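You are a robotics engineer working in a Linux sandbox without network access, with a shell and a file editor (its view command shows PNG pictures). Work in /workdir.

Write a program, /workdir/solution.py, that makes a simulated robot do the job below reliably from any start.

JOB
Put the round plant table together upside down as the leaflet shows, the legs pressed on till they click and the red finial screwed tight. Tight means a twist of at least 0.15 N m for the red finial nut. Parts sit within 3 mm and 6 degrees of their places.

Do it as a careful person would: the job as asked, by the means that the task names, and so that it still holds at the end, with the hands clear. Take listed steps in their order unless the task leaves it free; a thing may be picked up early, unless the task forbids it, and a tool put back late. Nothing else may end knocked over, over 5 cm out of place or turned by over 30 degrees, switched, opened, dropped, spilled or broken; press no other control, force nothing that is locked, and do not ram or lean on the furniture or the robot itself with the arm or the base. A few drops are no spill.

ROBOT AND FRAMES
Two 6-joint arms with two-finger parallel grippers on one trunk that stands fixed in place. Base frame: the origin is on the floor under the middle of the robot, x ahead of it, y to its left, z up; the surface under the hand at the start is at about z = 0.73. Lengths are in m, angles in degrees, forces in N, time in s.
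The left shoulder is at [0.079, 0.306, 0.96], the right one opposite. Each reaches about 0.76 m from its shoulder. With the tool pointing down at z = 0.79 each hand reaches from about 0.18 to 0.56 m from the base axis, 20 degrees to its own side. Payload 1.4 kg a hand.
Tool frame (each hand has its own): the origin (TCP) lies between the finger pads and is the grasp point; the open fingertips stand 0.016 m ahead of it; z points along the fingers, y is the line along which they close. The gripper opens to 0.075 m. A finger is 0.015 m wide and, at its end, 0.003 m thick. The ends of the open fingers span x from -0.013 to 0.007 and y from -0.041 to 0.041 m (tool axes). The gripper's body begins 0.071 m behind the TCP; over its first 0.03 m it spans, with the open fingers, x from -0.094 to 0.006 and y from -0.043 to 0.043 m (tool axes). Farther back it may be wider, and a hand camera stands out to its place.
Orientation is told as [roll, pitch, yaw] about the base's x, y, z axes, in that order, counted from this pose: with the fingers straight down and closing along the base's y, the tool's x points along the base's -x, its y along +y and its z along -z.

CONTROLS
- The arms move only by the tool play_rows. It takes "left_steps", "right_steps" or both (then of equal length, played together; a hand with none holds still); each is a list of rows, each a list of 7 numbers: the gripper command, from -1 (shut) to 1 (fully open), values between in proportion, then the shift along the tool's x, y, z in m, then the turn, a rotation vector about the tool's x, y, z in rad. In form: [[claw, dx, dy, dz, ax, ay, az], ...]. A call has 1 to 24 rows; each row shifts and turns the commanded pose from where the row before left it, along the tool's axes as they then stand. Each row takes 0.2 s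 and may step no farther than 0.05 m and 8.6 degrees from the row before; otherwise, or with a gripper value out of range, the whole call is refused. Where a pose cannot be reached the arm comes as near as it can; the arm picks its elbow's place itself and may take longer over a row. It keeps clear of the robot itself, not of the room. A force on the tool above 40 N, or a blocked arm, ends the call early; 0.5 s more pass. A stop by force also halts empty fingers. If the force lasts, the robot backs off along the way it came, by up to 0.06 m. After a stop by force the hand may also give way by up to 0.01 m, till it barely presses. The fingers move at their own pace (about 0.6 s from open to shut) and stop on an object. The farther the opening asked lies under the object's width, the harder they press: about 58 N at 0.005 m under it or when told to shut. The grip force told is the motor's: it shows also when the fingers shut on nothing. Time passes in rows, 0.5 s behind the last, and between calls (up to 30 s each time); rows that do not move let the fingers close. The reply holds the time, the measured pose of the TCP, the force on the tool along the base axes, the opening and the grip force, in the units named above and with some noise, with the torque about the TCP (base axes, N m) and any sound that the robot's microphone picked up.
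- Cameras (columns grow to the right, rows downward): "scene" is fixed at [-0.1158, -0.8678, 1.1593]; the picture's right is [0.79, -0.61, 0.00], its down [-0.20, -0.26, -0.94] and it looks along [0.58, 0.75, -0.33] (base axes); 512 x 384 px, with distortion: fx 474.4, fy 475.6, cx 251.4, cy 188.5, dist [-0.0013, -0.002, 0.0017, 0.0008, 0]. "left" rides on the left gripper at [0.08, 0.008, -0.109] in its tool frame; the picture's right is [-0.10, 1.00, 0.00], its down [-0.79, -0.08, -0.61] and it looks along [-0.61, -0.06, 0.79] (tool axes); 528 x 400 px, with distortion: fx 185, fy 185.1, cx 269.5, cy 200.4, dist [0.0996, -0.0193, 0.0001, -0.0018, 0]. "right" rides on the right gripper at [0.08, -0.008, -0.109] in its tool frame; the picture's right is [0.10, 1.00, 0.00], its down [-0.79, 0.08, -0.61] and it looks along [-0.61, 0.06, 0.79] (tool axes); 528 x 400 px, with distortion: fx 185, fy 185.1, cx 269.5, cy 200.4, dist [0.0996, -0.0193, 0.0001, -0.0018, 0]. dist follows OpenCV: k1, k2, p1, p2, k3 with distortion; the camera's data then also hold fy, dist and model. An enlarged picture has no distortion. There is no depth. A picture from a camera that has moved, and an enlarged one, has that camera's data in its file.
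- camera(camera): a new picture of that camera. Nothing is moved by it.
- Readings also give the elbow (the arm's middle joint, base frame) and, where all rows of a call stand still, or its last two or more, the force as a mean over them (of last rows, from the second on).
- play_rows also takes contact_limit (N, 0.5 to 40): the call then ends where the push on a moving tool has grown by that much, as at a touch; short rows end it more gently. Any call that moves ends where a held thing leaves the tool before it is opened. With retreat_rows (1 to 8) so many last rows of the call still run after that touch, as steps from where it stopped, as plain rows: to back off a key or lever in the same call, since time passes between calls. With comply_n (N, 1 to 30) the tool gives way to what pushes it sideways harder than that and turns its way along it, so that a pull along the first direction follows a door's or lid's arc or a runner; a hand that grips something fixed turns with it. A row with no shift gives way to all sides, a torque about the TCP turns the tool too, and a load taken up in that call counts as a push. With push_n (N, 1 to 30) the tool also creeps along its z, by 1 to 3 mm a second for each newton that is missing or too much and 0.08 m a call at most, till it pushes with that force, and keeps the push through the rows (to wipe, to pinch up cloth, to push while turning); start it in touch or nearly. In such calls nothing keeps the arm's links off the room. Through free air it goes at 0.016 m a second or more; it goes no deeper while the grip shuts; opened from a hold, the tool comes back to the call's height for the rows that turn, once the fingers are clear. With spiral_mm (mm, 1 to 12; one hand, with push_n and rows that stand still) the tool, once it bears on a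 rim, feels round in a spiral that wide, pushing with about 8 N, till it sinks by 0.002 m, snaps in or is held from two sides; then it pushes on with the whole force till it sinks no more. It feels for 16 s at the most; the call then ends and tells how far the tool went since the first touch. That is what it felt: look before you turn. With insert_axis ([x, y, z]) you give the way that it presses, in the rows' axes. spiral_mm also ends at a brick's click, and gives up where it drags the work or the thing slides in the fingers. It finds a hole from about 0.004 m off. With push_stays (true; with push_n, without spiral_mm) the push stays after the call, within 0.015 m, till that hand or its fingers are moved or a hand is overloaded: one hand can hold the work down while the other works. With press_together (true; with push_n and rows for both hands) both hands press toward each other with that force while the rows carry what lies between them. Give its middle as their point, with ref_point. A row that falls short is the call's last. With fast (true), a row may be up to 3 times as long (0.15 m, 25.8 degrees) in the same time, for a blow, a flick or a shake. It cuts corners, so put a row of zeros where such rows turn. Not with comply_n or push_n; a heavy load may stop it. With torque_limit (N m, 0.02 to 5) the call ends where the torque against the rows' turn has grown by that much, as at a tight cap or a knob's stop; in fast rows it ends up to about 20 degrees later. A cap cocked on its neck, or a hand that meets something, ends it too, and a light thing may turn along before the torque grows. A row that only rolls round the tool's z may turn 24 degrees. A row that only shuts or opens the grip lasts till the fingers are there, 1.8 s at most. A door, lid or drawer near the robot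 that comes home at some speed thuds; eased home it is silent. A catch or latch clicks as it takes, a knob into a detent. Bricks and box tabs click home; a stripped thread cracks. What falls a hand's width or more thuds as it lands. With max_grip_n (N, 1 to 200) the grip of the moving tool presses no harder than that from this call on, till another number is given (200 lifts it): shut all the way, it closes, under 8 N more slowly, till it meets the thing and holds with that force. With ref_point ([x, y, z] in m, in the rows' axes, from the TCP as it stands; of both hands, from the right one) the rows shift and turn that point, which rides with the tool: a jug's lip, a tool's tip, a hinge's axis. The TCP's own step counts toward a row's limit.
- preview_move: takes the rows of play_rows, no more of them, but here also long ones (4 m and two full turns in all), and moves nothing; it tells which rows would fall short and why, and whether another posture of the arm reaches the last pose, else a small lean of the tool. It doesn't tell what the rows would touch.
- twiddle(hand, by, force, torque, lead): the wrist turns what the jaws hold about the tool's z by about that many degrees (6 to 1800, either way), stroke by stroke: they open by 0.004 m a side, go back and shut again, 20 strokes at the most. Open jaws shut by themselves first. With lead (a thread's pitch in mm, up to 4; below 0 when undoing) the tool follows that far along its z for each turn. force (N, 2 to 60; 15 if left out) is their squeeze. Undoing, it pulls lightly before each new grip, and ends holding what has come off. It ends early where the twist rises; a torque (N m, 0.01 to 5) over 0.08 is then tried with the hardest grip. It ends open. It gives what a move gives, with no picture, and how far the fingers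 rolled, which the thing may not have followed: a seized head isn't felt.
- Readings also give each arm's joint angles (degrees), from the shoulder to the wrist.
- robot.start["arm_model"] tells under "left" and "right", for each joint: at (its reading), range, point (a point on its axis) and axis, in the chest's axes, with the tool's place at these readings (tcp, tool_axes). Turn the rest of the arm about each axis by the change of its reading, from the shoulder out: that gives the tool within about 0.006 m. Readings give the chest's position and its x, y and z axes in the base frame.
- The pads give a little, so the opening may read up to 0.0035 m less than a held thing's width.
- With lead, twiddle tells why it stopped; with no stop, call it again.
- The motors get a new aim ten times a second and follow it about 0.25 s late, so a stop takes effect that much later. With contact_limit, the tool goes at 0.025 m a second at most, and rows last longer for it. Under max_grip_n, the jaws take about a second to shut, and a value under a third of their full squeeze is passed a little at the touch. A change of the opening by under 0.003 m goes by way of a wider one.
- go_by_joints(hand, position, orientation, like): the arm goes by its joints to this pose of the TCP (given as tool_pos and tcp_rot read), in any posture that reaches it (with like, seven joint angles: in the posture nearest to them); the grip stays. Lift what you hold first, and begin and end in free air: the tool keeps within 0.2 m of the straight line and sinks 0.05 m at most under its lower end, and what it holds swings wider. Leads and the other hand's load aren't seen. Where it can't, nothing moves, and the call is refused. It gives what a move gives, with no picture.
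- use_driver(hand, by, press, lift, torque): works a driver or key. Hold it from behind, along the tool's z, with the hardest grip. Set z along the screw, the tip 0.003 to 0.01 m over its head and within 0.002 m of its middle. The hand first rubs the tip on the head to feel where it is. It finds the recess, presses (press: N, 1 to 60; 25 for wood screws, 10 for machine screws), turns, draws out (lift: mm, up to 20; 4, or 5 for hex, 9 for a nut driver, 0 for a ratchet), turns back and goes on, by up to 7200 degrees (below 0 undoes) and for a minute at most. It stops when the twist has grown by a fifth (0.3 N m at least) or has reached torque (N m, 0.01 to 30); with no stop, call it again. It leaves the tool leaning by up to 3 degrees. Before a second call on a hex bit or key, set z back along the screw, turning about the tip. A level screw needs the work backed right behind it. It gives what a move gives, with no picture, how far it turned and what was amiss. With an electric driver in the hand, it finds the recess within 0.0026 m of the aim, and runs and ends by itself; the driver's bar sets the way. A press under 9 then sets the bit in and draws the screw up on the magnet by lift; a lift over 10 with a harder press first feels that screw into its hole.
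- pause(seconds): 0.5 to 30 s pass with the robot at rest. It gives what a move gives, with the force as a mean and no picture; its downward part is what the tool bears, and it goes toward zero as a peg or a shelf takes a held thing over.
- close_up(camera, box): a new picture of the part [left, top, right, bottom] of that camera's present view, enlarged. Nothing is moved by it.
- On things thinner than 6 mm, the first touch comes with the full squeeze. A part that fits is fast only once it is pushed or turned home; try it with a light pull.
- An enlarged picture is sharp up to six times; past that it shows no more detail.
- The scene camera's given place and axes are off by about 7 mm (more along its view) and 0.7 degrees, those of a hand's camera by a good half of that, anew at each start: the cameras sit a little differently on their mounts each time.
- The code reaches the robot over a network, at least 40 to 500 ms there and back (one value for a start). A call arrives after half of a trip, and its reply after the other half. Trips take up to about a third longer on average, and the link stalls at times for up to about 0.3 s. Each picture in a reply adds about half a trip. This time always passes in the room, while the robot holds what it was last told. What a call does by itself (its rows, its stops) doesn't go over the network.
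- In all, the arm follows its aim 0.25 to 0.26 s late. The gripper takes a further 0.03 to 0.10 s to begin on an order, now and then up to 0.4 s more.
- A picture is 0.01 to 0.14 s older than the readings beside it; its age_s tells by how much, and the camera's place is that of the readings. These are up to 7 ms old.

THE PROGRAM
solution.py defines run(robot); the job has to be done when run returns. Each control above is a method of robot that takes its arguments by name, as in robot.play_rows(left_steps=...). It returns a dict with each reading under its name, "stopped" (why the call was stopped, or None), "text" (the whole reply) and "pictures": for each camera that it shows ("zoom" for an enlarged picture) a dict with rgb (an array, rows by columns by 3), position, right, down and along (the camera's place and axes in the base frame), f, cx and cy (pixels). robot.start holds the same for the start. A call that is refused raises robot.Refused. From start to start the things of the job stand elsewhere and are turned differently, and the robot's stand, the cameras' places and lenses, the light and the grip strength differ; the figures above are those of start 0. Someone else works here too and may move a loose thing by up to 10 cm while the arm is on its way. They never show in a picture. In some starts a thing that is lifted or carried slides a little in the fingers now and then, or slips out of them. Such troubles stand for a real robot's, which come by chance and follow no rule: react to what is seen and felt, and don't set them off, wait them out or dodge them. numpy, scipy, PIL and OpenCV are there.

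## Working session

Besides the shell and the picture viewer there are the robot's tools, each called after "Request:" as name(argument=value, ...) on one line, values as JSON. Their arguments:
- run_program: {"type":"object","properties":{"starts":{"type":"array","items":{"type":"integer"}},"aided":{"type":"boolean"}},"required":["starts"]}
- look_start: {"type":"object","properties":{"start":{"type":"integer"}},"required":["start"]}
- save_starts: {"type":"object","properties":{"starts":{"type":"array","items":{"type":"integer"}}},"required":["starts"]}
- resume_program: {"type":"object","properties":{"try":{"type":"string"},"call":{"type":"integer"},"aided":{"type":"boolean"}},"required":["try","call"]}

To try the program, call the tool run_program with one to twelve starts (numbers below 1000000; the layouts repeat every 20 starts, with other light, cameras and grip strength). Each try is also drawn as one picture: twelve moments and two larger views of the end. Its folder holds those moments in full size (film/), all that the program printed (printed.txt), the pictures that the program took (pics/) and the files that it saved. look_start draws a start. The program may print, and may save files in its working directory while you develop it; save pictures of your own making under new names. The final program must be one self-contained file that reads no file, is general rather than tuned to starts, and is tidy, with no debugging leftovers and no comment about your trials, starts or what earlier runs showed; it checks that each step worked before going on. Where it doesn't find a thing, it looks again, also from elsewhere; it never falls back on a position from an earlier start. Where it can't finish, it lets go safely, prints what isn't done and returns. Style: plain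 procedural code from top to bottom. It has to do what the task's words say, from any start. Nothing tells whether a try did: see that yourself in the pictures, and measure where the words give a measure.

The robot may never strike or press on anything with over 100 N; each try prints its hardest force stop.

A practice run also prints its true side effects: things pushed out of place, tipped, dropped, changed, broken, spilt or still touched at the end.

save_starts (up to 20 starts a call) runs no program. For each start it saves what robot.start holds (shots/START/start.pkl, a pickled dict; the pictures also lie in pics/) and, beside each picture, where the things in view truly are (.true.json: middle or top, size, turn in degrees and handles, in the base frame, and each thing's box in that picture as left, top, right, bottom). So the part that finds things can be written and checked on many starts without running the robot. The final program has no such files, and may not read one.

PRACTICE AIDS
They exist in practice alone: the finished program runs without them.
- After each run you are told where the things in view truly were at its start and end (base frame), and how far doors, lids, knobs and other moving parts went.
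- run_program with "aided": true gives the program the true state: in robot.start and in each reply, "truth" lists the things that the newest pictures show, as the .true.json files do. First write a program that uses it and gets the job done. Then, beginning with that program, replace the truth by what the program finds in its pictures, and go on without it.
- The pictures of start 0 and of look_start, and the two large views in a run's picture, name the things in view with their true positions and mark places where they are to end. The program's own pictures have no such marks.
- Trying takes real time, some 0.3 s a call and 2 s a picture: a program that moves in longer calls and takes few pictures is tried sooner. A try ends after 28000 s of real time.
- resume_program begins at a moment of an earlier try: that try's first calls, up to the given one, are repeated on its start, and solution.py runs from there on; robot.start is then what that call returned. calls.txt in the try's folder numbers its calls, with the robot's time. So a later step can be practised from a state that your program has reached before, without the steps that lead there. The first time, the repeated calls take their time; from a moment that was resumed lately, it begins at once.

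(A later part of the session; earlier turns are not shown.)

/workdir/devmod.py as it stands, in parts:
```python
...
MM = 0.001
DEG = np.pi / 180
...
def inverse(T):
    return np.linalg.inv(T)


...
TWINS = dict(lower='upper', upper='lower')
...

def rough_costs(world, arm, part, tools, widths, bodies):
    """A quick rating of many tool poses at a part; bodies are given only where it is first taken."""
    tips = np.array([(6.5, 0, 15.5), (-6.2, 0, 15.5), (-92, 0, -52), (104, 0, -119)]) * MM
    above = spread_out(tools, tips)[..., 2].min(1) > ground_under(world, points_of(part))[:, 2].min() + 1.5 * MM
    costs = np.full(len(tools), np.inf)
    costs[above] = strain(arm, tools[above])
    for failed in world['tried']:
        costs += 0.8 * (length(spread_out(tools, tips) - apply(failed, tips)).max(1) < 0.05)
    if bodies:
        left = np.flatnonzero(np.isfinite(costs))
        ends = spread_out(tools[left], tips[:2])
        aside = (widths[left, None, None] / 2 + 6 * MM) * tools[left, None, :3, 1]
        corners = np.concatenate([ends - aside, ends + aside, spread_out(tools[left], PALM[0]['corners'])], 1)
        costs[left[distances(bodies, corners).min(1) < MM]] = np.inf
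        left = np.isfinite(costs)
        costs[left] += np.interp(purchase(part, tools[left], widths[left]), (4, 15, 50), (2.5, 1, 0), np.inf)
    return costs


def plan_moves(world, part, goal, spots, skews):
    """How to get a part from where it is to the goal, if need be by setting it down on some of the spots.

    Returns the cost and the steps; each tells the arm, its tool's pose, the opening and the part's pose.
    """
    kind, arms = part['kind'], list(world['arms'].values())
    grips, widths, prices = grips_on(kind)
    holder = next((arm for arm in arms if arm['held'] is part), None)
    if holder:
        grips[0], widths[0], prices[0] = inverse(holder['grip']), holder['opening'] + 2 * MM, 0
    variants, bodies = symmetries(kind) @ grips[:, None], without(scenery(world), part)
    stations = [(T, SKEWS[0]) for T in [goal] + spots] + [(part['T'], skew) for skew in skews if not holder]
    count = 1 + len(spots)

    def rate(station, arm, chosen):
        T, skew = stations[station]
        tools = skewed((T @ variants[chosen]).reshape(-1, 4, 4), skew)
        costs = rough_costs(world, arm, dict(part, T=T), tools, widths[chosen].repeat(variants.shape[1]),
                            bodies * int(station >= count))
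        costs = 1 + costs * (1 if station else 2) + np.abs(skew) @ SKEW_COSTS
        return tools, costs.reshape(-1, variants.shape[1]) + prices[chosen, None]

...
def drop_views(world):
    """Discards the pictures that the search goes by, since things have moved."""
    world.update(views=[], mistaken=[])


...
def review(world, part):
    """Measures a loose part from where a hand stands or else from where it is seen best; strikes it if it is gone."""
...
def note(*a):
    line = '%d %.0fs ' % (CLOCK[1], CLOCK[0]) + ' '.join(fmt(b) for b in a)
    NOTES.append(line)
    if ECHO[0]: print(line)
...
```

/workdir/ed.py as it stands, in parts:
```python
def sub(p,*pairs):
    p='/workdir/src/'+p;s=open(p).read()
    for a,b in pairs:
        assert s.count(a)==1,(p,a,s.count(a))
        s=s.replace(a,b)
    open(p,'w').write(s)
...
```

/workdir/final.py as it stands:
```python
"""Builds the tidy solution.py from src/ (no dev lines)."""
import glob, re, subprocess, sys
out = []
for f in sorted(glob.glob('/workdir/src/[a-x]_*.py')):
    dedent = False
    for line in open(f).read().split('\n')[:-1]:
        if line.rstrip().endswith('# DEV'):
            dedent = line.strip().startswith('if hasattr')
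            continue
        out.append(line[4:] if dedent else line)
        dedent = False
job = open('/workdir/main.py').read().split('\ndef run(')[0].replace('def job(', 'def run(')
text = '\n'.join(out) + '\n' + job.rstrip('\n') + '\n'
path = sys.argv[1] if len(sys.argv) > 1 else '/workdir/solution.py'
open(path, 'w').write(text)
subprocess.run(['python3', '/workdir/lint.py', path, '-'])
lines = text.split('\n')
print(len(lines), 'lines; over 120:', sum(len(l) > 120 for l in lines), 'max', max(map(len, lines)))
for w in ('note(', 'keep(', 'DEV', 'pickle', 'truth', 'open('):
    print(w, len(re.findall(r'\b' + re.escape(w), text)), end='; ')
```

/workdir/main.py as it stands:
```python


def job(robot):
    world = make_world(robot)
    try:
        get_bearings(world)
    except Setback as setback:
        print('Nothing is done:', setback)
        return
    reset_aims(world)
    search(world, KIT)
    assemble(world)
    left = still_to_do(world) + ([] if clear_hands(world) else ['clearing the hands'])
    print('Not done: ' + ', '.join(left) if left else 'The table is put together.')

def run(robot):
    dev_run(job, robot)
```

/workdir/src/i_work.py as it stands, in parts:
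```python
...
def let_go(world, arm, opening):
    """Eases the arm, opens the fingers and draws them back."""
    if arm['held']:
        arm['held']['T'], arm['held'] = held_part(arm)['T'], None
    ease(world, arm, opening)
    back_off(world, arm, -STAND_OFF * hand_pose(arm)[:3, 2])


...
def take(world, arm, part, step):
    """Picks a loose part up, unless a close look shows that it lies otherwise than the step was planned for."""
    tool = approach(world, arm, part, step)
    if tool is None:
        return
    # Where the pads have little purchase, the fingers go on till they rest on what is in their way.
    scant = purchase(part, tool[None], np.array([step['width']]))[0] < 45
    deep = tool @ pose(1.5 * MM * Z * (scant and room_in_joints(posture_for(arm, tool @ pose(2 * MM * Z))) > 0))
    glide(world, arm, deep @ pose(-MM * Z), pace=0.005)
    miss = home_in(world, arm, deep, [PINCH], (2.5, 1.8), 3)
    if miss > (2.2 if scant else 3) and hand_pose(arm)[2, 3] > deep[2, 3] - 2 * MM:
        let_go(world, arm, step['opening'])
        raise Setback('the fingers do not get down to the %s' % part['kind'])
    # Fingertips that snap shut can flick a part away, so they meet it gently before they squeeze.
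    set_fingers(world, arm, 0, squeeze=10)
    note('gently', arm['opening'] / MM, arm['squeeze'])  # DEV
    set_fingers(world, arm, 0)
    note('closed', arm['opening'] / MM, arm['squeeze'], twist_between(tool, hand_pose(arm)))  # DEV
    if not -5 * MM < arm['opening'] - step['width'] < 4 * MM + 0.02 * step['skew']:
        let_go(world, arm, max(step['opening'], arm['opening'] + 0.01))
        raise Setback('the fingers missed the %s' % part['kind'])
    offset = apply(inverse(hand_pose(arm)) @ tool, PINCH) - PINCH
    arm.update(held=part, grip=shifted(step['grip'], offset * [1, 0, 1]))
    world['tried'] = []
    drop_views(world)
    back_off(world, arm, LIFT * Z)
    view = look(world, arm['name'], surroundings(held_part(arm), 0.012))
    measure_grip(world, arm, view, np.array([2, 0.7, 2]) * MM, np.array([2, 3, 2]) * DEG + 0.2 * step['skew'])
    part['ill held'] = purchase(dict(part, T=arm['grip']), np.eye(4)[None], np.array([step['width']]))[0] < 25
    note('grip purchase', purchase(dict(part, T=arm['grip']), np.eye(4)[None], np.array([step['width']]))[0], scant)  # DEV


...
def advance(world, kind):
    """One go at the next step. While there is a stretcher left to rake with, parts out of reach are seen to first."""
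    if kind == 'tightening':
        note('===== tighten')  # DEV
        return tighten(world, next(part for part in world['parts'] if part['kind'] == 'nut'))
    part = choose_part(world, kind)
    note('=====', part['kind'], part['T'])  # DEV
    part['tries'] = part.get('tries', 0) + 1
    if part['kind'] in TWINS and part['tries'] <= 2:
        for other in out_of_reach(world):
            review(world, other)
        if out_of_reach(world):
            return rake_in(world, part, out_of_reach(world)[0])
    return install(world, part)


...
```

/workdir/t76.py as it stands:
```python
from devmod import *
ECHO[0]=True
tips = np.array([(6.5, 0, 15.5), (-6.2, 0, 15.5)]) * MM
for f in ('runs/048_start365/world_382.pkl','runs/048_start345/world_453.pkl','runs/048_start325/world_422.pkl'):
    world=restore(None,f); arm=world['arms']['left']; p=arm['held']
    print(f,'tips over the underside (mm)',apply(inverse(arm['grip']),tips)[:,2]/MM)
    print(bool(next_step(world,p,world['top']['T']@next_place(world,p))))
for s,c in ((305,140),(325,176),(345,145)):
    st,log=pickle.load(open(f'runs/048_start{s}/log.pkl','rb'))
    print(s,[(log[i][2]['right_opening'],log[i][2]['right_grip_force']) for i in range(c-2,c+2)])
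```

```bash
cd /workdir && export OMP_NUM_THREADS=1 && python3 - <<'E'
import sys; sys.path.insert(0,'/workdir')
from ed import *
sub('g_plan.py',
('''def rough_costs(world, arm, part, tools, widths, bodies):
    """A quick rating of many tool poses at a part; bodies are given only where it is first taken."""
''','''def rough_costs(world, arm, part, tools, widths, gaps, bodies):
    """A quick rating of many tool poses at a part, each of which must leave a gap over the ground.

    Bodies are given only where the part is first taken.
    """
'''),
("[:, 2].min() + 1.5 * MM\n    costs = np.full","[:, 2].min() + gaps\n    costs = np.full"),
('''    if holder:
        grips[0], widths[0], prices[0] = inverse(holder['grip']), holder['opening'] + 2 * MM, 0
''','''    gaps = np.full(len(grips), 1.5 * MM)
    if holder:
        grips[0], widths[0], gaps[0], prices[0] = inverse(holder['grip']), holder['opening'] + 2 * MM, -0.5 * MM, 0
'''),
('''widths[chosen].repeat(variants.shape[1]),
                            bodies * int(station >= count))''','''widths[chosen].repeat(variants.shape[1]),
                            gaps[chosen].repeat(variants.shape[1]), bodies * int(station >= count))'''))
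sub('i_work.py',
('''    """Picks a loose part up, unless a close look shows that it lies otherwise than the step was planned for."""''',
 '''    """Picks a loose part up, unless it lies otherwise than the step was planned for or has to be turned first."""'''),
('''    note('gently', arm['opening'] / MM, arm['squeeze'])  # DEV
''','''    note('gently', arm['opening'] / MM, arm['squeeze'])  # DEV
    # A part that has swung far into line may be held by a mere corner, so it is looked at and taken anew.
    part['swung'] = step['skew'] > 40 * DEG and not part.get('swung')
    if part['swung']:
        part['T'] = tool @ step['grip']
        let_go(world, arm, step['opening'])
        drop_views(world)
        return review(world, part)
'''),
("part['kind'] in TWINS and part['tries'] <= 2","part['kind'] in TWINS and part['tries'] <= 3"))
E
cat src/[a-y]_*.py > devmod.py; python3 t76.py | head -9 | cut -c1-200; grep -n "^def examine" -A48 src/*.py | cut -d- -f3-; grep -n "^def drop_views" -A5 src/*.py | cut -d- -f3-
```

```text
runs/048_start365/world_382.pkl tips over the underside (mm) [5.50145717 0.44541861]
0 0s plan lower 7.14 20 [[left 23 2.11] [left 0 1] [left 0 1] [right 45 1.4] [right 45 1.64]]
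True
runs/048_start345/world_453.pkl tips over the underside (mm) [6.56838386 0.47538299]
0 0s plan lower 8.37 28 [[left 28 3.47] [left 14 1.04] [left 14 1.03] [right 37 1.34] [right 37 1.5]]
True
runs/048_start325/world_422.pkl tips over the underside (mm) [12.94316891  7.95887459]
0 0s plan lower 3.77 5 [[left 23 1.06] [right 29 1.32] [right 29 1.38]]
True
src/h_watch.py:110:def examine(world, arm, part):
    """Measures a loose part closely from where the hand stands, and tells if it is there."""
    if not is_listed(world, part):
        return False
    view = look(world, arm['name'], surroundings(part, 0.012))
    locate_hand(world, arm, [view])
    fit = measure_part(world, view, part)
    if fit['good']:
        for other in loose_parts(world):
            if other['kind'] == fit['kind'] != part['kind']:
                other.update(make_body(part['kind'], other['T']))
        part.update(fit, measured=True)
    return fit['good']


def review(world, part):
    """Measures a loose part from where a hand stands or else from where it is seen best; strikes it if it is gone."""
    def quality(arm):
        view = place_view(world, dict(world['lenses'][arm['name']]))
        seen = in_sight(view, points_of(part)[::4], without(scenery(world), part))
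        return sight_quality(view['T'][:3, 3], middle_of(part)) * (seen.mean() > 0.9)

    arm = max(world['arms'].values(), key=quality)
    if not is_listed(world, part) or quality(arm) > 0.4 and examine(world, arm, part):
        return
    arm = look_closely(world, points_of(part)) or arm
    if is_listed(world, part) and not examine(world, arm, part):
        forget(world, part)


def search(world, kinds):
    """Looks the bench over from ever new places till all parts of these kinds are found or no view is worth taking."""
    cells = bench_grid(world, 0.035) + 0.012 * Z
    cells = cells[distances(world['fixtures'], cells + 0.04 * Z) > 0]
    near = np.all(np.abs(apply(inverse(world['board']['T']), cells))[:, :2] < (0.22, 0.47), 1)
    weights, known = np.where(near, 1.0, 0.25), np.zeros(len(cells))
    for attempt in range(14):
        if not any(view['camera'] == 'scene' for view in world['views']):
            for arm in world['arms'].values():
                observe(world, arm)
            world['views'].append(look(world, 'scene'))
        for view in world['views']:
            if view['camera'] != 'scene':
                seen = in_sight(view, cells, scenery(world))
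                known = np.maximum(known, seen * sight_quality(view['T'][:3, 3], cells))
        if attempt % 4 == 1:
            find_leaflet(world, world['views'][-4:])
        find_parts(world, world['views'])
        if attempt > 1:
src/h_watch.py:9:def drop_views(world):
    """Discards the pictures that the search goes by, since things have moved."""
    world.update(views=[], mistaken=[])


def forget(world, part):
```

```bash
cd /workdir && export OMP_NUM_THREADS=1 && python3 final.py && echo && cp solution.py final_v2.py && rm -rf src_049 && cp -r src src_049 && diff final_v1.py solution.py; grep -n "rough_costs(" solution.py
```

```text
unused globals: ['TENON_SPAN', 'finger']
duplicates: set()
2451 lines; over 120: 0 max 120
note( 0; keep( 0; DEV 0; pickle 0; truth 0; open( 0; 
1408c1408
< GRIP_RANGE = 0.69
---
> GRIP_RANGE = 0.66
1539,1540c1539,1543
< def rough_costs(world, arm, part, tools, widths, bodies):
<     """A quick rating of many tool poses at a part; bodies are given only where it is first taken."""
---
> def rough_costs(world, arm, part, tools, widths, gaps, bodies):
>     """A quick rating of many tool poses at a part, each of which must leave a gap over the ground.
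> 
>     Bodies are given only where the part is first taken.
>     """
1542c1545
<     above = spread_out(tools, tips)[..., 2].min(1) > ground_under(world, points_of(part))[:, 2].min() + 1.5 * MM
---
>     above = spread_out(tools, tips)[..., 2].min(1) > ground_under(world, points_of(part))[:, 2].min() + gaps
1565a1569
>     gaps = np.full(len(grips), 1.5 * MM)
1567c1571
<         grips[0], widths[0], prices[0] = inverse(holder['grip']), holder['opening'] + 2 * MM, 0
---
>         grips[0], widths[0], gaps[0], prices[0] = inverse(holder['grip']), holder['opening'] + 2 * MM, -0.5 * MM, 0
1576c1580
<                             bodies * int(station >= count))
---
>                             gaps[chosen].repeat(variants.shape[1]), bodies * int(station >= count))
1920c1924
<     """Picks a loose part up, unless a close look shows that it lies otherwise than the step was planned for."""
---
>     """Picks a loose part up, unless it lies otherwise than the step was planned for or has to be turned first."""
1933a1938,1944
>     # A part that has swung far into line may be held by a mere corner, so it is looked at and taken anew.
>     part['swung'] = step['skew'] > 40 * DEG and not part.get('swung')
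>     if part['swung']:
>         part['T'] = tool @ step['grip']
>         let_go(world, arm, step['opening'])
>         drop_views(world)
>         return review(world, part)
2004,2006c2015,2022
<     """Draws a small part that lies too far off for the fingers nearer, with the end of a stretcher."""
<     spot, inward = ground_under(world, middle_of(part)), way_to_arm(world, part)
<     halo = spot + ring(np.array([[8], [16], [24]]) * MM, 4 * MM, np.arange(18) * 20 * DEG).reshape(-1, 1, 3)
---
>     """Draws a small part that lies too far off for a sure grip nearer, with the end of a stretcher.
> 
>     Where the board's edge bars the straight way, that end stands aslant and ploughs the part along the edge.
>     """
>     spot, inward, round_about = middle_of(part), way_to_arm(world, part), np.arange(18) * 20 * DEG
>     spot[2] = ground_under(world, spot + ring(7 * MM, 0, round_about))[:, 2].max()
>     halo = spot + np.concatenate([ring(radius * MM, height * MM, round_about)
>                                   for radius, height in ((7, 4), (14, 4), (24, 11))])[:, None]
2012c2028
<     stroke = max((turn(angle * DEG * Z) @ unit(inward) * far for angle in range(-20, 21, 10)
---
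>     stroke = max((turn(angle * DEG * Z) @ unit(inward) * far for angle in range(-70, 71, 2)
2014,2016c2030,2033
<     down = unit(-0.16 * Z - unit(stroke) * (length(inward) - GRIP_RANGE))
<     across = unit(np.cross(Z, stroke))
<     edge = pose(spot - 0.03 * unit(stroke) + 7 * MM * Z, np.column_stack([down, across, np.cross(down, across)]))
---
>     barred = ground_under(world, spot + 0.027 * unit(inward))[2] > spot[2] + MM
>     facing = unit(unit(stroke) + barred * unit(inward))
>     down, across = unit(-0.28 * Z - facing * (length(inward) - GRIP_RANGE)), np.cross(Z, facing)
>     edge = pose(spot - 0.03 * facing + 7 * MM * Z, np.column_stack([down, across, np.cross(down, across)]))
2021c2038
<     for offset in [0.018 * Z, *np.outer((0, 0.15, 0.4, 0.7, 1.1), stroke)]:
---
>     for offset in [0.018 * Z, 0 * Z, *(0.017 * facing + np.outer((0, 0.25, 0.6, 1), stroke))]:
2024c2041
<     back_off(world, arm, LIFT * Z - 0.01 * unit(stroke))
---
>     back_off(world, arm, LIFT * Z - 0.01 * facing)
2389c2406
<     if part['kind'] in TWINS and part['tries'] <= 2:
---
>     if part['kind'] in TWINS and part['tries'] <= 3:
1539:def rough_costs(world, arm, part, tools, widths, gaps, bodies):
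1579:        costs = rough_costs(world, arm, dict(part, T=T), tools, widths[chosen].repeat(variants.shape[1]),
```

```bash
cd /workdir && export OMP_NUM_THREADS=1 && python3 - <<'E'
import sys; sys.path.insert(0,'/workdir')
from ed import *
sub('i_work.py',
('''        let_go(world, arm, step['opening'])
        drop_views(world)
        return review(world, part)
''','''        drop_views(world)
        return let_go(world, arm, step['opening'])
'''),
("so it is looked at and taken anew.","so it is let go, to be taken anew."))
E
python3 final.py && echo && cp solution.py final_v2.py && rm -rf src_049 && cp -r src src_049 && md5sum solution.py && sed -n 1923,1950p solution.py
```

```text
unused globals: ['TENON_SPAN', 'finger']
duplicates: set()
2450 lines; over 120: 0 max 120
note( 0; keep( 0; DEV 0; pickle 0; truth 0; open( 0; 
2d529dd289434a1009fa1dc3bd6fcad3  solution.py
def take(world, arm, part, step):
    """Picks a loose part up, unless it lies otherwise than the step was planned for or has to be turned first."""
    tool = approach(world, arm, part, step)
    if tool is None:
        return
    # Where the pads have little purchase, the fingers go on till they rest on what is in their way.
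    scant = purchase(part, tool[None], np.array([step['width']]))[0] < 45
    deep = tool @ pose(1.5 * MM * Z * (scant and room_in_joints(posture_for(arm, tool @ pose(2 * MM * Z))) > 0))
    glide(world, arm, deep @ pose(-MM * Z), pace=0.005)
    miss = home_in(world, arm, deep, [PINCH], (2.5, 1.8), 3)
    if miss > (2.2 if scant else 3) and hand_pose(arm)[2, 3] > deep[2, 3] - 2 * MM:
        let_go(world, arm, step['opening'])
        raise Setback('the fingers do not get down to the %s' % part['kind'])
    # Fingertips that snap shut can flick a part away, so they meet it gently before they squeeze.
    set_fingers(world, arm, 0, squeeze=10)
    # A part that has swung far into line may be held by a mere corner, so it is let go, to be taken anew.
    part['swung'] = step['skew'] > 40 * DEG and not part.get('swung')
    if part['swung']:
        part['T'] = tool @ step['grip']
        drop_views(world)
        return let_go(world, arm, step['opening'])
    set_fingers(world, arm, 0)
    if not -5 * MM < arm['opening'] - step['width'] < 4 * MM + 0.02 * step['skew']:
        let_go(world, arm, max(step['opening'], arm['opening'] + 0.01))
        raise Setback('the fingers missed the %s' % part['kind'])
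    offset = apply(inverse(hand_pose(arm)) @ tool, PINCH) - PINCH
    arm.update(held=part, grip=shifted(step['grip'], offset * [1, 0, 1]))
    world['tried'] = []
```

Request:
run_program(starts=[385,405,425,445,465,337,357,332,328,327])

```text
start 385: the program ran to its end; ended at 1412 s after 861 calls; force stops 0; side effects: none; picture: runs/049_start385/film.png
truly, at the start (base frame, m): walnut apron rail middle [0.316, -0.319, 0.736], turned -77.0 degrees; walnut bun foot middle [0.45, 0.151, 0.749], turned 176.0 degrees; walnut apron rail middle [0.625, -0.477, 0.754], turned 47.0 degrees; walnut bun foot middle [0.468, 0.353, 0.74], turned -105.0 degrees; walnut apron rail middle [0.682, -0.332, 0.736], turned 77.0 degrees; walnut bun foot middle [0.529, 0.117, 0.749], turned 118.0 degrees; walnut apron rail middle [0.517, -0.268, 0.754], turned -108.0 degrees; walnut bun foot middle [0.673, 0.018, 0.74], turned -103.0 degrees; stretcher with the stud middle [0.47, -0.355, 0.756], turned -90.0 degrees; stretcher with the middle hole middle [0.405, -0.355, 0.753], turned -90.0 degrees; turned table leg middle [0.59, 0.265, 0.817], turned -90.0 degrees; turned table leg middle [0.59, 0.203, 0.817], turned -90.0 degrees; turned table leg middle [0.59, 0.141, 0.817], turned -90.0 degrees; turned table leg middle [0.59, 0.079, 0.817], turned -90.0 degrees; red finial nut middle [0.318, 0.092, 0.739], turned 46.0 degrees; yellow cloth middle [0.66, 0.429, 0.746], its own corners [[0.647, 0.525, 0.731], [0.575, 0.428, 0.731], [0.647, 0.339, 0.738], [0.756, 0.505, 0.732]], 30% lying open
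truly, at the end (base frame, m): walnut apron rail middle [0.565, -0.091, 0.77], turned 89.0 degrees; walnut bun foot middle [0.565, -0.03, 0.912], turned 130.0 degrees; walnut apron rail middle [0.504, -0.15, 0.77], turned 0.0 degrees; walnut bun foot middle [0.564, -0.15, 0.912], turned 7.0 degrees; walnut apron rail middle [0.445, -0.089, 0.77], turned -91.0 degrees; walnut bun foot middle [0.444, -0.149, 0.912], turned 131.0 degrees; walnut apron rail middle [0.506, -0.03, 0.77], turned 179.0 degrees; walnut bun foot middle [0.445, -0.029, 0.912], turned -90.0 degrees; stretcher with the stud middle [0.504, -0.09, 0.9], turned -136.0 degrees; stretcher with the middle hole middle [0.505, -0.09, 0.896], turned 134.0 degrees; turned table leg middle [0.564, -0.151, 0.833], turned -77.0 degrees; turned table leg middle [0.565, -0.031, 0.833], turned -91.0 degrees; turned table leg middle [0.444, -0.149, 0.833], turned -91.0 degrees; turned table leg middle [0.445, -0.029, 0.833], turned -91.0 degrees; red finial nut middle [0.504, -0.09, 0.911], turned -94.0 degrees
Setback: the right arm was stopped in row 1 (right hand): the held thing left the tool; the commanded pose is now the measured one
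Setback: the lower slipped out of the fingers
The table is put together.

start 405: the program ran to its end; ended at 1499 s after 847 calls; force stops 0; side effects: none; picture: runs/049_start405/film.png
truly, at the start (base frame, m): walnut apron rail middle [0.316, -0.319, 0.736], turned -77.0 degrees; walnut bun foot middle [0.45, 0.151, 0.749], turned 176.0 degrees; walnut apron rail middle [0.625, -0.477, 0.754], turned 47.0 degrees; walnut bun foot middle [0.468, 0.353, 0.74], turned -105.0 degrees; walnut apron rail middle [0.682, -0.332, 0.736], turned 77.0 degrees; walnut bun foot middle [0.529, 0.117, 0.749], turned 118.0 degrees; walnut apron rail middle [0.517, -0.268, 0.754], turned -108.0 degrees; walnut bun foot middle [0.673, 0.018, 0.74], turned -103.0 degrees; stretcher with the stud middle [0.47, -0.355, 0.756], turned -90.0 degrees; stretcher with the middle hole middle [0.405, -0.355, 0.753], turned -90.0 degrees; turned table leg middle [0.59, 0.265, 0.817], turned -90.0 degrees; turned table leg middle [0.59, 0.203, 0.817], turned -90.0 degrees; turned table leg middle [0.59, 0.141, 0.817], turned -90.0 degrees; turned table leg middle [0.59, 0.079, 0.817], turned -90.0 degrees; red finial nut middle [0.318, 0.092, 0.739], turned 46.0 degrees; round plant table top middle [0.505, -0.09, 0.755], turned -90.0 degrees
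truly, at the end (base frame, m): walnut apron rail middle [0.562, -0.09, 0.77], turned 90.0 degrees; walnut bun foot middle [0.564, -0.03, 0.912], turned 160.0 degrees; walnut apron rail middle [0.502, -0.149, 0.77], turned 0.0 degrees; walnut bun foot middle [0.562, -0.15, 0.912], turned -14.0 degrees; walnut apron rail middle [0.443, -0.088, 0.77], turned -91.0 degrees; walnut bun foot middle [0.442, -0.149, 0.912], turned 131.0 degrees; walnut apron rail middle [0.504, -0.029, 0.77], turned 179.0 degrees; walnut bun foot middle [0.444, -0.028, 0.912], turned -90.0 degrees; stretcher with the stud middle [0.503, -0.089, 0.9], turned 44.0 degrees; stretcher with the middle hole middle [0.503, -0.089, 0.896], turned 134.0 degrees; turned table leg middle [0.562, -0.15, 0.833], turned -166.0 degrees; turned table leg middle [0.563, -0.03, 0.833], turned -76.0 degrees; turned table leg middle [0.442, -0.148, 0.833], turned -150.0 degrees; turned table leg middle [0.443, -0.028, 0.833], turned -91.0 degrees; red finial nut middle [0.503, -0.089, 0.911], turned 33.0 degrees
Setback: the rail is not seen where it was
Setback: no grip leads the nut to its place
The table is put together.

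start 425: the program ran to its end; ended at 1403 s after 880 calls; force stops 0; side effects: none; picture: runs/049_start425/film.png
truly, at the start (base frame, m): walnut apron rail middle [0.316, -0.319, 0.736], turned -77.0 degrees; walnut bun foot middle [0.45, 0.151, 0.749], turned 176.0 degrees; walnut apron rail middle [0.625, -0.477, 0.754], turned 47.0 degrees; walnut bun foot middle [0.468, 0.353, 0.74], turned -105.0 degrees; walnut apron rail middle [0.682, -0.332, 0.736], turned 77.0 degrees; walnut bun foot middle [0.529, 0.117, 0.749], turned 118.0 degrees; walnut apron rail middle [0.517, -0.268, 0.754], turned -108.0 degrees; walnut bun foot middle [0.673, 0.018, 0.74], turned -103.0 degrees; stretcher with the stud middle [0.47, -0.355, 0.756], turned -90.0 degrees; stretcher with the middle hole middle [0.405, -0.355, 0.753], turned -90.0 degrees; turned table leg middle [0.59, 0.265, 0.817], turned -90.0 degrees; turned table leg middle [0.59, 0.203, 0.817], turned -90.0 degrees; turned table leg middle [0.59, 0.141, 0.817], turned -90.0 degrees; turned table leg middle [0.59, 0.079, 0.817], turned -90.0 degrees; red finial nut middle [0.318, 0.092, 0.739], turned 46.0 degrees; round plant table top middle [0.505, -0.09, 0.755], turned -90.0 degrees
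truly, at the end (base frame, m): walnut apron rail middle [0.565, -0.092, 0.77], turned 90.0 degrees; walnut bun foot middle [0.566, -0.031, 0.912], turned 161.0 degrees; walnut apron rail middle [0.505, -0.151, 0.77], turned 0.0 degrees; walnut bun foot middle [0.565, -0.152, 0.912], turned -25.0 degrees; walnut apron rail middle [0.445, -0.09, 0.77], turned -91.0 degrees; walnut bun foot middle [0.445, -0.15, 0.912], turned 133.0 degrees; walnut apron rail middle [0.506, -0.031, 0.77], turned 180.0 degrees; walnut bun foot middle [0.446, -0.03, 0.912], turned -113.0 degrees; stretcher with the stud middle [0.506, -0.091, 0.9], turned 44.0 degrees; stretcher with the middle hole middle [0.506, -0.091, 0.896], turned 134.0 degrees; turned table leg middle [0.564, -0.152, 0.833], turned -167.0 degrees; turned table leg middle [0.566, -0.032, 0.833], turned -63.0 degrees; turned table leg middle [0.444, -0.15, 0.833], turned -76.0 degrees; turned table leg middle [0.446, -0.03, 0.833], turned -91.0 degrees; red finial nut middle [0.506, -0.091, 0.911], turned -62.0 degrees
Setback: the right arm was stopped in row 2 (right hand): the held thing left the tool; the commanded pose is now the measured one
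The table is put together.

start 445: the program ran to its end; ended at 1454 s after 872 calls; force stops 0; side effects: none; picture: runs/049_start445/film.png
truly, at the start (base frame, m): walnut apron rail middle [0.316, -0.319, 0.736], turned -77.0 degrees; walnut bun foot middle [0.45, 0.151, 0.749], turned 176.0 degrees; walnut apron rail middle [0.625, -0.477, 0.754], turned 47.0 degrees; walnut bun foot middle [0.468, 0.353, 0.74], turned -105.0 degrees; walnut apron rail middle [0.682, -0.332, 0.736], turned 77.0 degrees; walnut bun foot middle [0.529, 0.117, 0.749], turned 118.0 degrees; walnut apron rail middle [0.517, -0.268, 0.754], turned -108.0 degrees; walnut bun foot middle [0.673, 0.018, 0.74], turned -103.0 degrees; stretcher with the stud middle [0.47, -0.355, 0.756], turned -90.0 degrees; stretcher with the middle hole middle [0.405, -0.355, 0.753], turned -90.0 degrees; turned table leg middle [0.59, 0.265, 0.817], turned -90.0 degrees; turned table leg middle [0.59, 0.203, 0.817], turned -90.0 degrees; turned table leg middle [0.59, 0.141, 0.817], turned -90.0 degrees; turned table leg middle [0.59, 0.079, 0.817], turned -90.0 degrees; red finial nut middle [0.318, 0.092, 0.739], turned 46.0 degrees; yellow cloth middle [0.66, 0.429, 0.746], its own corners [[0.647, 0.525, 0.731], [0.575, 0.428, 0.731], [0.647, 0.339, 0.738], [0.756, 0.505, 0.732]], 30% lying open
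truly, at the end (base frame, m): walnut apron rail middle [0.564, -0.09, 0.77], turned 89.0 degrees; walnut bun foot middle [0.565, -0.029, 0.912], turned 161.0 degrees; walnut apron rail middle [0.503, -0.149, 0.77], turned 0.0 degrees; walnut bun foot middle [0.564, -0.149, 0.912], turned -5.0 degrees; walnut apron rail middle [0.444, -0.089, 0.77], turned -90.0 degrees; walnut bun foot middle [0.443, -0.148, 0.912], turned 131.0 degrees; walnut apron rail middle [0.505, -0.029, 0.77], turned -180.0 degrees; walnut bun foot middle [0.445, -0.029, 0.912], turned -89.0 degrees; stretcher with the stud middle [0.505, -0.089, 0.9], turned -136.0 degrees; stretcher with the middle hole middle [0.504, -0.089, 0.896], turned 135.0 degrees; turned table leg middle [0.564, -0.03, 0.833], turned -63.0 degrees; turned table leg middle [0.563, -0.149, 0.833], turned -90.0 degrees; turned table leg middle [0.443, -0.148, 0.833], turned -151.0 degrees; turned table leg middle [0.444, -0.028, 0.833], turned -91.0 degrees; red finial nut middle [0.505, -0.089, 0.911], turned -71.0 degrees
Setback: the lower slipped out of the fingers
The table is put together.

start 465: the program ran to its end; ended at 1623 s after 779 calls; force stops 0; side effects: none; picture: runs/049_start465/film.png
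truly, at the start (base frame, m): walnut apron rail middle [0.316, -0.319, 0.736], turned -77.0 degrees; walnut bun foot middle [0.45, 0.151, 0.749], turned 176.0 degrees; walnut apron rail middle [0.625, -0.477, 0.754], turned 47.0 degrees; walnut bun foot middle [0.468, 0.353, 0.74], turned -105.0 degrees; walnut apron rail middle [0.682, -0.332, 0.736], turned 77.0 degrees; walnut bun foot middle [0.529, 0.117, 0.749], turned 118.0 degrees; walnut apron rail middle [0.517, -0.268, 0.754], turned -108.0 degrees; walnut bun foot middle [0.673, 0.018, 0.74], turned -103.0 degrees; stretcher with the stud middle [0.47, -0.355, 0.756], turned -90.0 degrees; stretcher with the middle hole middle [0.405, -0.355, 0.753], turned -90.0 degrees; turned table leg middle [0.59, 0.265, 0.817], turned -90.0 degrees; turned table leg middle [0.59, 0.203, 0.817], turned -90.0 degrees; turned table leg middle [0.59, 0.141, 0.817], turned -90.0 degrees; turned table leg middle [0.59, 0.079, 0.817], turned -90.0 degrees; red finial nut middle [0.318, 0.092, 0.739], turned 46.0 degrees; round plant table top middle [0.505, -0.09, 0.755], turned -90.0 degrees
truly, at the end (base frame, m): walnut apron rail middle [0.564, -0.091, 0.77], turned -90.0 degrees; walnut bun foot middle [0.564, -0.031, 0.912], turned 161.0 degrees; walnut apron rail middle [0.505, -0.151, 0.77], turned 0.0 degrees; walnut bun foot middle [0.564, -0.151, 0.912], turned -57.0 degrees; walnut apron rail middle [0.445, -0.091, 0.77], turned -91.0 degrees; walnut bun foot middle [0.444, -0.151, 0.912], turned 131.0 degrees; walnut apron rail middle [0.505, -0.031, 0.77], turned 180.0 degrees; walnut bun foot middle [0.445, -0.031, 0.912], turned -92.0 degrees; stretcher with the stud middle [0.505, -0.09, 0.9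], turned 45.0 degrees; stretcher with the middle hole middle [0.504, -0.091, 0.896], turned 135.0 degrees; turned table leg middle [0.564, -0.151, 0.833], turned -165.0 degrees; turned table leg middle [0.565, -0.031, 0.833], turned -76.0 degrees; turned table leg middle [0.444, -0.151, 0.833], turned -90.0 degrees; turned table leg middle [0.445, -0.031, 0.833], turned -90.0 degrees; red finial nut middle [0.505, -0.09, 0.911], turned -69.0 degrees
The table is put together.

start 337: the program ran to its end; ended at 864 s after 575 calls; force stops 0; side effects: none; picture: runs/049_start337/film.png
truly, at the start (base frame, m): walnut apron rail middle [0.566, 0.109, 0.745], turned -28.0 degrees; walnut bun foot middle [0.353, 0.586, 0.749], turned -18.0 degrees; walnut apron rail middle [0.282, 0.175, 0.754], turned 84.0 degrees; walnut bun foot middle [0.229, 0.483, 0.74], turned -92.0 degrees; walnut apron rail middle [0.226, 0.247, 0.754], turned -83.0 degrees; walnut bun foot middle [0.3, 0.631, 0.749], turned -125.0 degrees; walnut apron rail middle [0.453, 0.24, 0.754], turned 166.0 degrees; walnut bun foot middle [0.243, 0.365, 0.749], turned -133.0 degrees; stretcher with the stud middle [0.325, 0.184, 0.756], turned 78.0 degrees; stretcher with the middle hole middle [0.253, 0.172, 0.753], turned -102.0 degrees; turned table leg middle [0.563, 0.739, 0.817], turned -102.0 degrees; turned table leg middle [0.55, 0.679, 0.817], turned -102.0 degrees; turned table leg middle [0.537, 0.618, 0.817], turned -102.0 degrees; turned table leg middle [0.524, 0.557, 0.817], turned -102.0 degrees; red finial nut middle [0.631, 0.76, 0.748], turned -174.0 degrees; round plant table top middle [0.406, 0.41, 0.755], turned -102.0 degrees
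truly, at the end (base frame, m): walnut apron rail middle [0.346, 0.422, 0.77], turned 78.0 degrees; walnut bun foot middle [0.333, 0.364, 0.912], turned -31.0 degrees; walnut apron rail middle [0.417, 0.468, 0.77], turned -12.0 degrees; walnut bun foot middle [0.45, 0.339, 0.912], turned 105.0 degrees; walnut apron rail middle [0.463, 0.397, 0.77], turned 78.0 degrees; walnut bun foot middle [0.359, 0.481, 0.912], turned 162.0 degrees; walnut apron rail middle [0.392, 0.351, 0.77], turned 167.0 degrees; walnut bun foot middle [0.476, 0.455, 0.912], turned -160.0 degrees; stretcher with the stud middle [0.404, 0.41, 0.9], turned 32.0 degrees; stretcher with the middle hole middle [0.405, 0.41, 0.896], turned -58.0 degrees; turned table leg middle [0.333, 0.364, 0.833], turned -73.0 degrees; turned table leg middle [0.359, 0.481, 0.833], turned -102.0 degrees; turned table leg middle [0.451, 0.338, 0.833], turned -102.0 degrees; turned table leg middle [0.476, 0.456, 0.833], turned -102.0 degrees; red finial nut middle [0.404, 0.41, 0.911], turned -140.0 degrees; round plant table top middle [0.405, 0.41, 0.755], turned -102.0 degrees
The table is put together.

start 357: the program ran to its end; ended at 979 s after 561 calls; force stops 0; side effects: none; picture: runs/049_start357/film.png
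truly, at the start (base frame, m): walnut apron rail middle [0.566, 0.109, 0.745], turned -28.0 degrees; walnut bun foot middle [0.353, 0.586, 0.749], turned -18.0 degrees; walnut apron rail middle [0.282, 0.175, 0.754], turned 84.0 degrees; walnut bun foot middle [0.229, 0.483, 0.74], turned -92.0 degrees; walnut apron rail middle [0.226, 0.247, 0.754], turned -83.0 degrees; walnut bun foot middle [0.3, 0.631, 0.749], turned -125.0 degrees; walnut apron rail middle [0.453, 0.24, 0.754], turned 166.0 degrees; walnut bun foot middle [0.243, 0.365, 0.749], turned -133.0 degrees; stretcher with the stud middle [0.325, 0.184, 0.756], turned 78.0 degrees; stretcher with the middle hole middle [0.253, 0.172, 0.753], turned -102.0 degrees; turned table leg middle [0.563, 0.739, 0.817], turned -102.0 degrees; turned table leg middle [0.55, 0.679, 0.817], turned -102.0 degrees; turned table leg middle [0.537, 0.618, 0.817], turned -102.0 degrees; turned table leg middle [0.524, 0.557, 0.817], turned -102.0 degrees; red finial nut middle [0.631, 0.76, 0.748], turned -174.0 degrees; round plant table top middle [0.406, 0.41, 0.755], turned -102.0 degrees
truly, at the end (base frame, m): walnut apron rail middle [0.347, 0.422, 0.77], turned 78.0 degrees; walnut bun foot middle [0.334, 0.364, 0.912], turned 59.0 degrees; walnut apron rail middle [0.418, 0.469, 0.77], turned -12.0 degrees; walnut bun foot middle [0.452, 0.339, 0.912], turned 105.0 degrees; walnut apron rail middle [0.464, 0.397, 0.77], turned 78.0 degrees; walnut bun foot middle [0.359, 0.481, 0.912], turned 156.0 degrees; walnut apron rail middle [0.393, 0.351, 0.77], turned 167.0 degrees; walnut bun foot middle [0.476, 0.456, 0.912], turned -161.0 degrees; stretcher with the stud middle [0.405, 0.41, 0.9], turned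 32.0 degrees; stretcher with the middle hole middle [0.406, 0.41, 0.896], turned -57.0 degrees; turned table leg middle [0.334, 0.364, 0.833], turned -86.0 degrees; turned table leg middle [0.359, 0.481, 0.833], turned -102.0 degrees; turned table leg middle [0.452, 0.339, 0.833], turned -102.0 degrees; turned table leg middle [0.477, 0.456, 0.833], turned -102.0 degrees; red finial nut middle [0.405, 0.41, 0.911], turned -140.0 degrees; round plant table top middle [0.405, 0.41, 0.755], turned -102.0 degrees
The table is put together.

start 332: the program ran to its end; ended at 1012 s after 690 calls; force stops 0; side effects: none; picture: runs/049_start332/film.png
truly, at the start (base frame, m): walnut apron rail middle [0.49, -0.32, 0.754], turned -114.0 degrees; walnut bun foot middle [0.42, 0.227, 0.749], turned 143.0 degrees; walnut apron rail middle [0.337, -0.359, 0.745], turned -85.0 degrees; walnut bun foot middle [0.43, 0.324, 0.743], turned -70.0 degrees; walnut apron rail middle [0.721, -0.381, 0.745], turned -144.0 degrees; walnut bun foot middle [0.489, 0.244, 0.749], turned -140.0 degrees; walnut apron rail middle [0.525, -0.465, 0.754], turned 0.0 degrees; walnut bun foot middle [0.673, 0.178, 0.74], turned -165.0 degrees; stretcher with the stud middle [0.384, -0.244, 0.748], turned 177.0 degrees; stretcher with the middle hole middle [0.397, -0.381, 0.753], turned 85.0 degrees; turned table leg middle [0.59, 0.265, 0.817], turned -90.0 degrees; turned table leg middle [0.59, 0.203, 0.817], turned -90.0 degrees; turned table leg middle [0.59, 0.141, 0.817], turned -90.0 degrees; turned table leg middle [0.59, 0.079, 0.817], turned -90.0 degrees; red finial nut middle [0.486, 0.365, 0.739], turned -147.0 degrees; round plant table top middle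 [0.505, -0.09, 0.755], turned -90.0 degrees
truly, at the end (base frame, m): walnut apron rail middle [0.504, -0.03, 0.77], turned 180.0 degrees; walnut bun foot middle [0.564, -0.15, 0.912], turned 38.0 degrees; walnut apron rail middle [0.563, -0.09, 0.77], turned 89.0 degrees; walnut bun foot middle [0.564, -0.03, 0.912], turned -178.0 degrees; walnut apron rail middle [0.444, -0.09, 0.77], turned -90.0 degrees; walnut bun foot middle [0.444, -0.149, 0.912], turned -94.0 degrees; walnut apron rail middle [0.504, -0.15, 0.77], turned -1.0 degrees; walnut bun foot middle [0.444, -0.029, 0.912], turned 147.0 degrees; stretcher with the stud middle [0.504, -0.089, 0.9], turned -136.0 degrees; stretcher with the middle hole middle [0.504, -0.089, 0.896], turned -45.0 degrees; turned table leg middle [0.563, -0.15, 0.833], turned -91.0 degrees; turned table leg middle [0.564, -0.03, 0.833], turned -76.0 degrees; turned table leg middle [0.443, -0.15, 0.833], turned -90.0 degrees; turned table leg middle [0.444, -0.03, 0.833], turned -90.0 degrees; red finial nut middle [0.504, -0.089, 0.911], turned 58.0 degrees
Setback: the rail has turned in the fingers
Setback: the leg is not seen where it was
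Setback: the nut is not seen where it was
The table is put together.

start 328: the program ran to its end; ended at 981 s after 554 calls; force stops 0; side effects: none; picture: runs/049_start328/film.png
truly, at the start (base frame, m): walnut apron rail middle [0.567, -0.496, 0.752], turned 123.0 degrees; walnut bun foot middle [0.366, 0.287, 0.749], turned -121.0 degrees; walnut apron rail middle [0.339, -0.407, 0.754], turned 90.0 degrees; walnut bun foot middle [0.361, 0.392, 0.74], turned 60.0 degrees; walnut apron rail middle [0.574, -0.367, 0.751], turned -11.0 degrees; walnut bun foot middle [0.259, 0.162, 0.749], turned -79.0 degrees; walnut apron rail middle [0.551, -0.332, 0.754], turned -180.0 degrees; walnut bun foot middle [0.334, 0.073, 0.749], turned 98.0 degrees; stretcher with the stud middle [0.37, -0.355, 0.756], turned -90.0 degrees; stretcher with the middle hole middle [0.305, -0.355, 0.753], turned -90.0 degrees; turned table leg middle [0.49, 0.265, 0.817], turned -90.0 degrees; turned table leg middle [0.49, 0.203, 0.817], turned -90.0 degrees; turned table leg middle [0.49, 0.141, 0.817], turned -90.0 degrees; turned table leg middle [0.49, 0.079, 0.817], turned -90.0 degrees; red finial nut middle [0.6, 0.221, 0.739], turned -141.0 degrees; round plant table top middle [0.405, -0.09, 0.755], turned -90.0 degrees
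truly, at the end (base frame, m): walnut apron rail middle [0.345, -0.091, 0.77], turned -90.0 degrees; walnut bun foot middle [0.345, -0.15, 0.912], turned -91.0 degrees; walnut apron rail middle [0.465, -0.09, 0.77], turned -90.0 degrees; walnut bun foot middle [0.465, -0.03, 0.912], turned 90.0 degrees; walnut apron rail middle [0.405, -0.151, 0.77], turned 0.0 degrees; walnut bun foot middle [0.465, -0.15, 0.912], turned -138.0 degrees; walnut apron rail middle [0.404, -0.03, 0.77], turned -179.0 degrees; walnut bun foot middle [0.345, -0.03, 0.912], turned 8.0 degrees; stretcher with the stud middle [0.405, -0.09, 0.9], turned 45.0 degrees; stretcher with the middle hole middle [0.405, -0.09, 0.896], turned -45.0 degrees; turned table leg middle [0.465, -0.15, 0.833], turned -60.0 degrees; turned table leg middle [0.345, -0.15, 0.833], turned -90.0 degrees; turned table leg middle [0.464, -0.03, 0.833], turned -74.0 degrees; turned table leg middle [0.344, -0.03, 0.833], turned -104.0 degrees; red finial nut middle [0.405, -0.09, 0.911], turned 159.0 degrees
The table is put together.

start 327: the program ran to its end; ended at 965 s after 543 calls; force stops 0; side effects: none; picture: runs/049_start327/film.png
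truly, at the start (base frame, m): walnut apron rail middle [0.22, 0.208, 0.75], turned 20.0 degrees; walnut bun foot middle [0.216, 0.482, 0.74], turned 172.0 degrees; walnut apron rail middle [0.444, -0.046, 0.753], turned 127.0 degrees; walnut bun foot middle [0.573, 0.531, 0.74], turned 18.0 degrees; walnut apron rail middle [0.458, 0.197, 0.754], turned 164.0 degrees; walnut bun foot middle [0.223, 0.388, 0.74], turned 37.0 degrees; walnut apron rail middle [0.686, 0.0, 0.745], turned 126.0 degrees; walnut bun foot middle [0.572, 0.365, 0.74], turned 19.0 degrees; stretcher with the stud middle [0.37, 0.095, 0.756], turned -90.0 degrees; stretcher with the middle hole middle [0.305, 0.095, 0.753], turned -90.0 degrees; turned table leg middle [0.49, 0.715, 0.817], turned -90.0 degrees; turned table leg middle [0.49, 0.653, 0.817], turned -90.0 degrees; turned table leg middle [0.49, 0.591, 0.817], turned -90.0 degrees; turned table leg middle [0.49, 0.529, 0.817], turned -90.0 degrees; red finial nut middle [0.277, 0.62, 0.748], turned -27.0 degrees; round plant table top middle [0.405, 0.36, 0.755], turned -90.0 degrees
truly, at the end (base frame, m): walnut apron rail middle [0.465, 0.36, 0.77], turned 90.0 degrees; walnut bun foot middle [0.465, 0.301, 0.912], turned -7.0 degrees; walnut apron rail middle [0.345, 0.359, 0.77], turned -90.0 degrees; walnut bun foot middle [0.345, 0.3, 0.912], turned 18.0 degrees; walnut apron rail middle [0.405, 0.42, 0.77], turned -180.0 degrees; walnut bun foot middle [0.465, 0.42, 0.912], turned -110.0 degrees; walnut apron rail middle [0.406, 0.3, 0.77], turned -180.0 degrees; walnut bun foot middle [0.345, 0.419, 0.912], turned 21.0 degrees; stretcher with the stud middle [0.405, 0.36, 0.9], turned 45.0 degrees; stretcher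 with the middle hole middle [0.405, 0.36, 0.896], turned -45.0 degrees; turned table leg middle [0.345, 0.3, 0.833], turned -89.0 degrees; turned table leg middle [0.345, 0.42, 0.833], turned -90.0 degrees; turned table leg middle [0.465, 0.3, 0.833], turned -90.0 degrees; turned table leg middle [0.465, 0.42, 0.833], turned -91.0 degrees; red finial nut middle [0.405, 0.36, 0.911], turned -133.0 degrees; round plant table top middle [0.405, 0.36, 0.755], turned -90.0 degrees
The table is put together.
```

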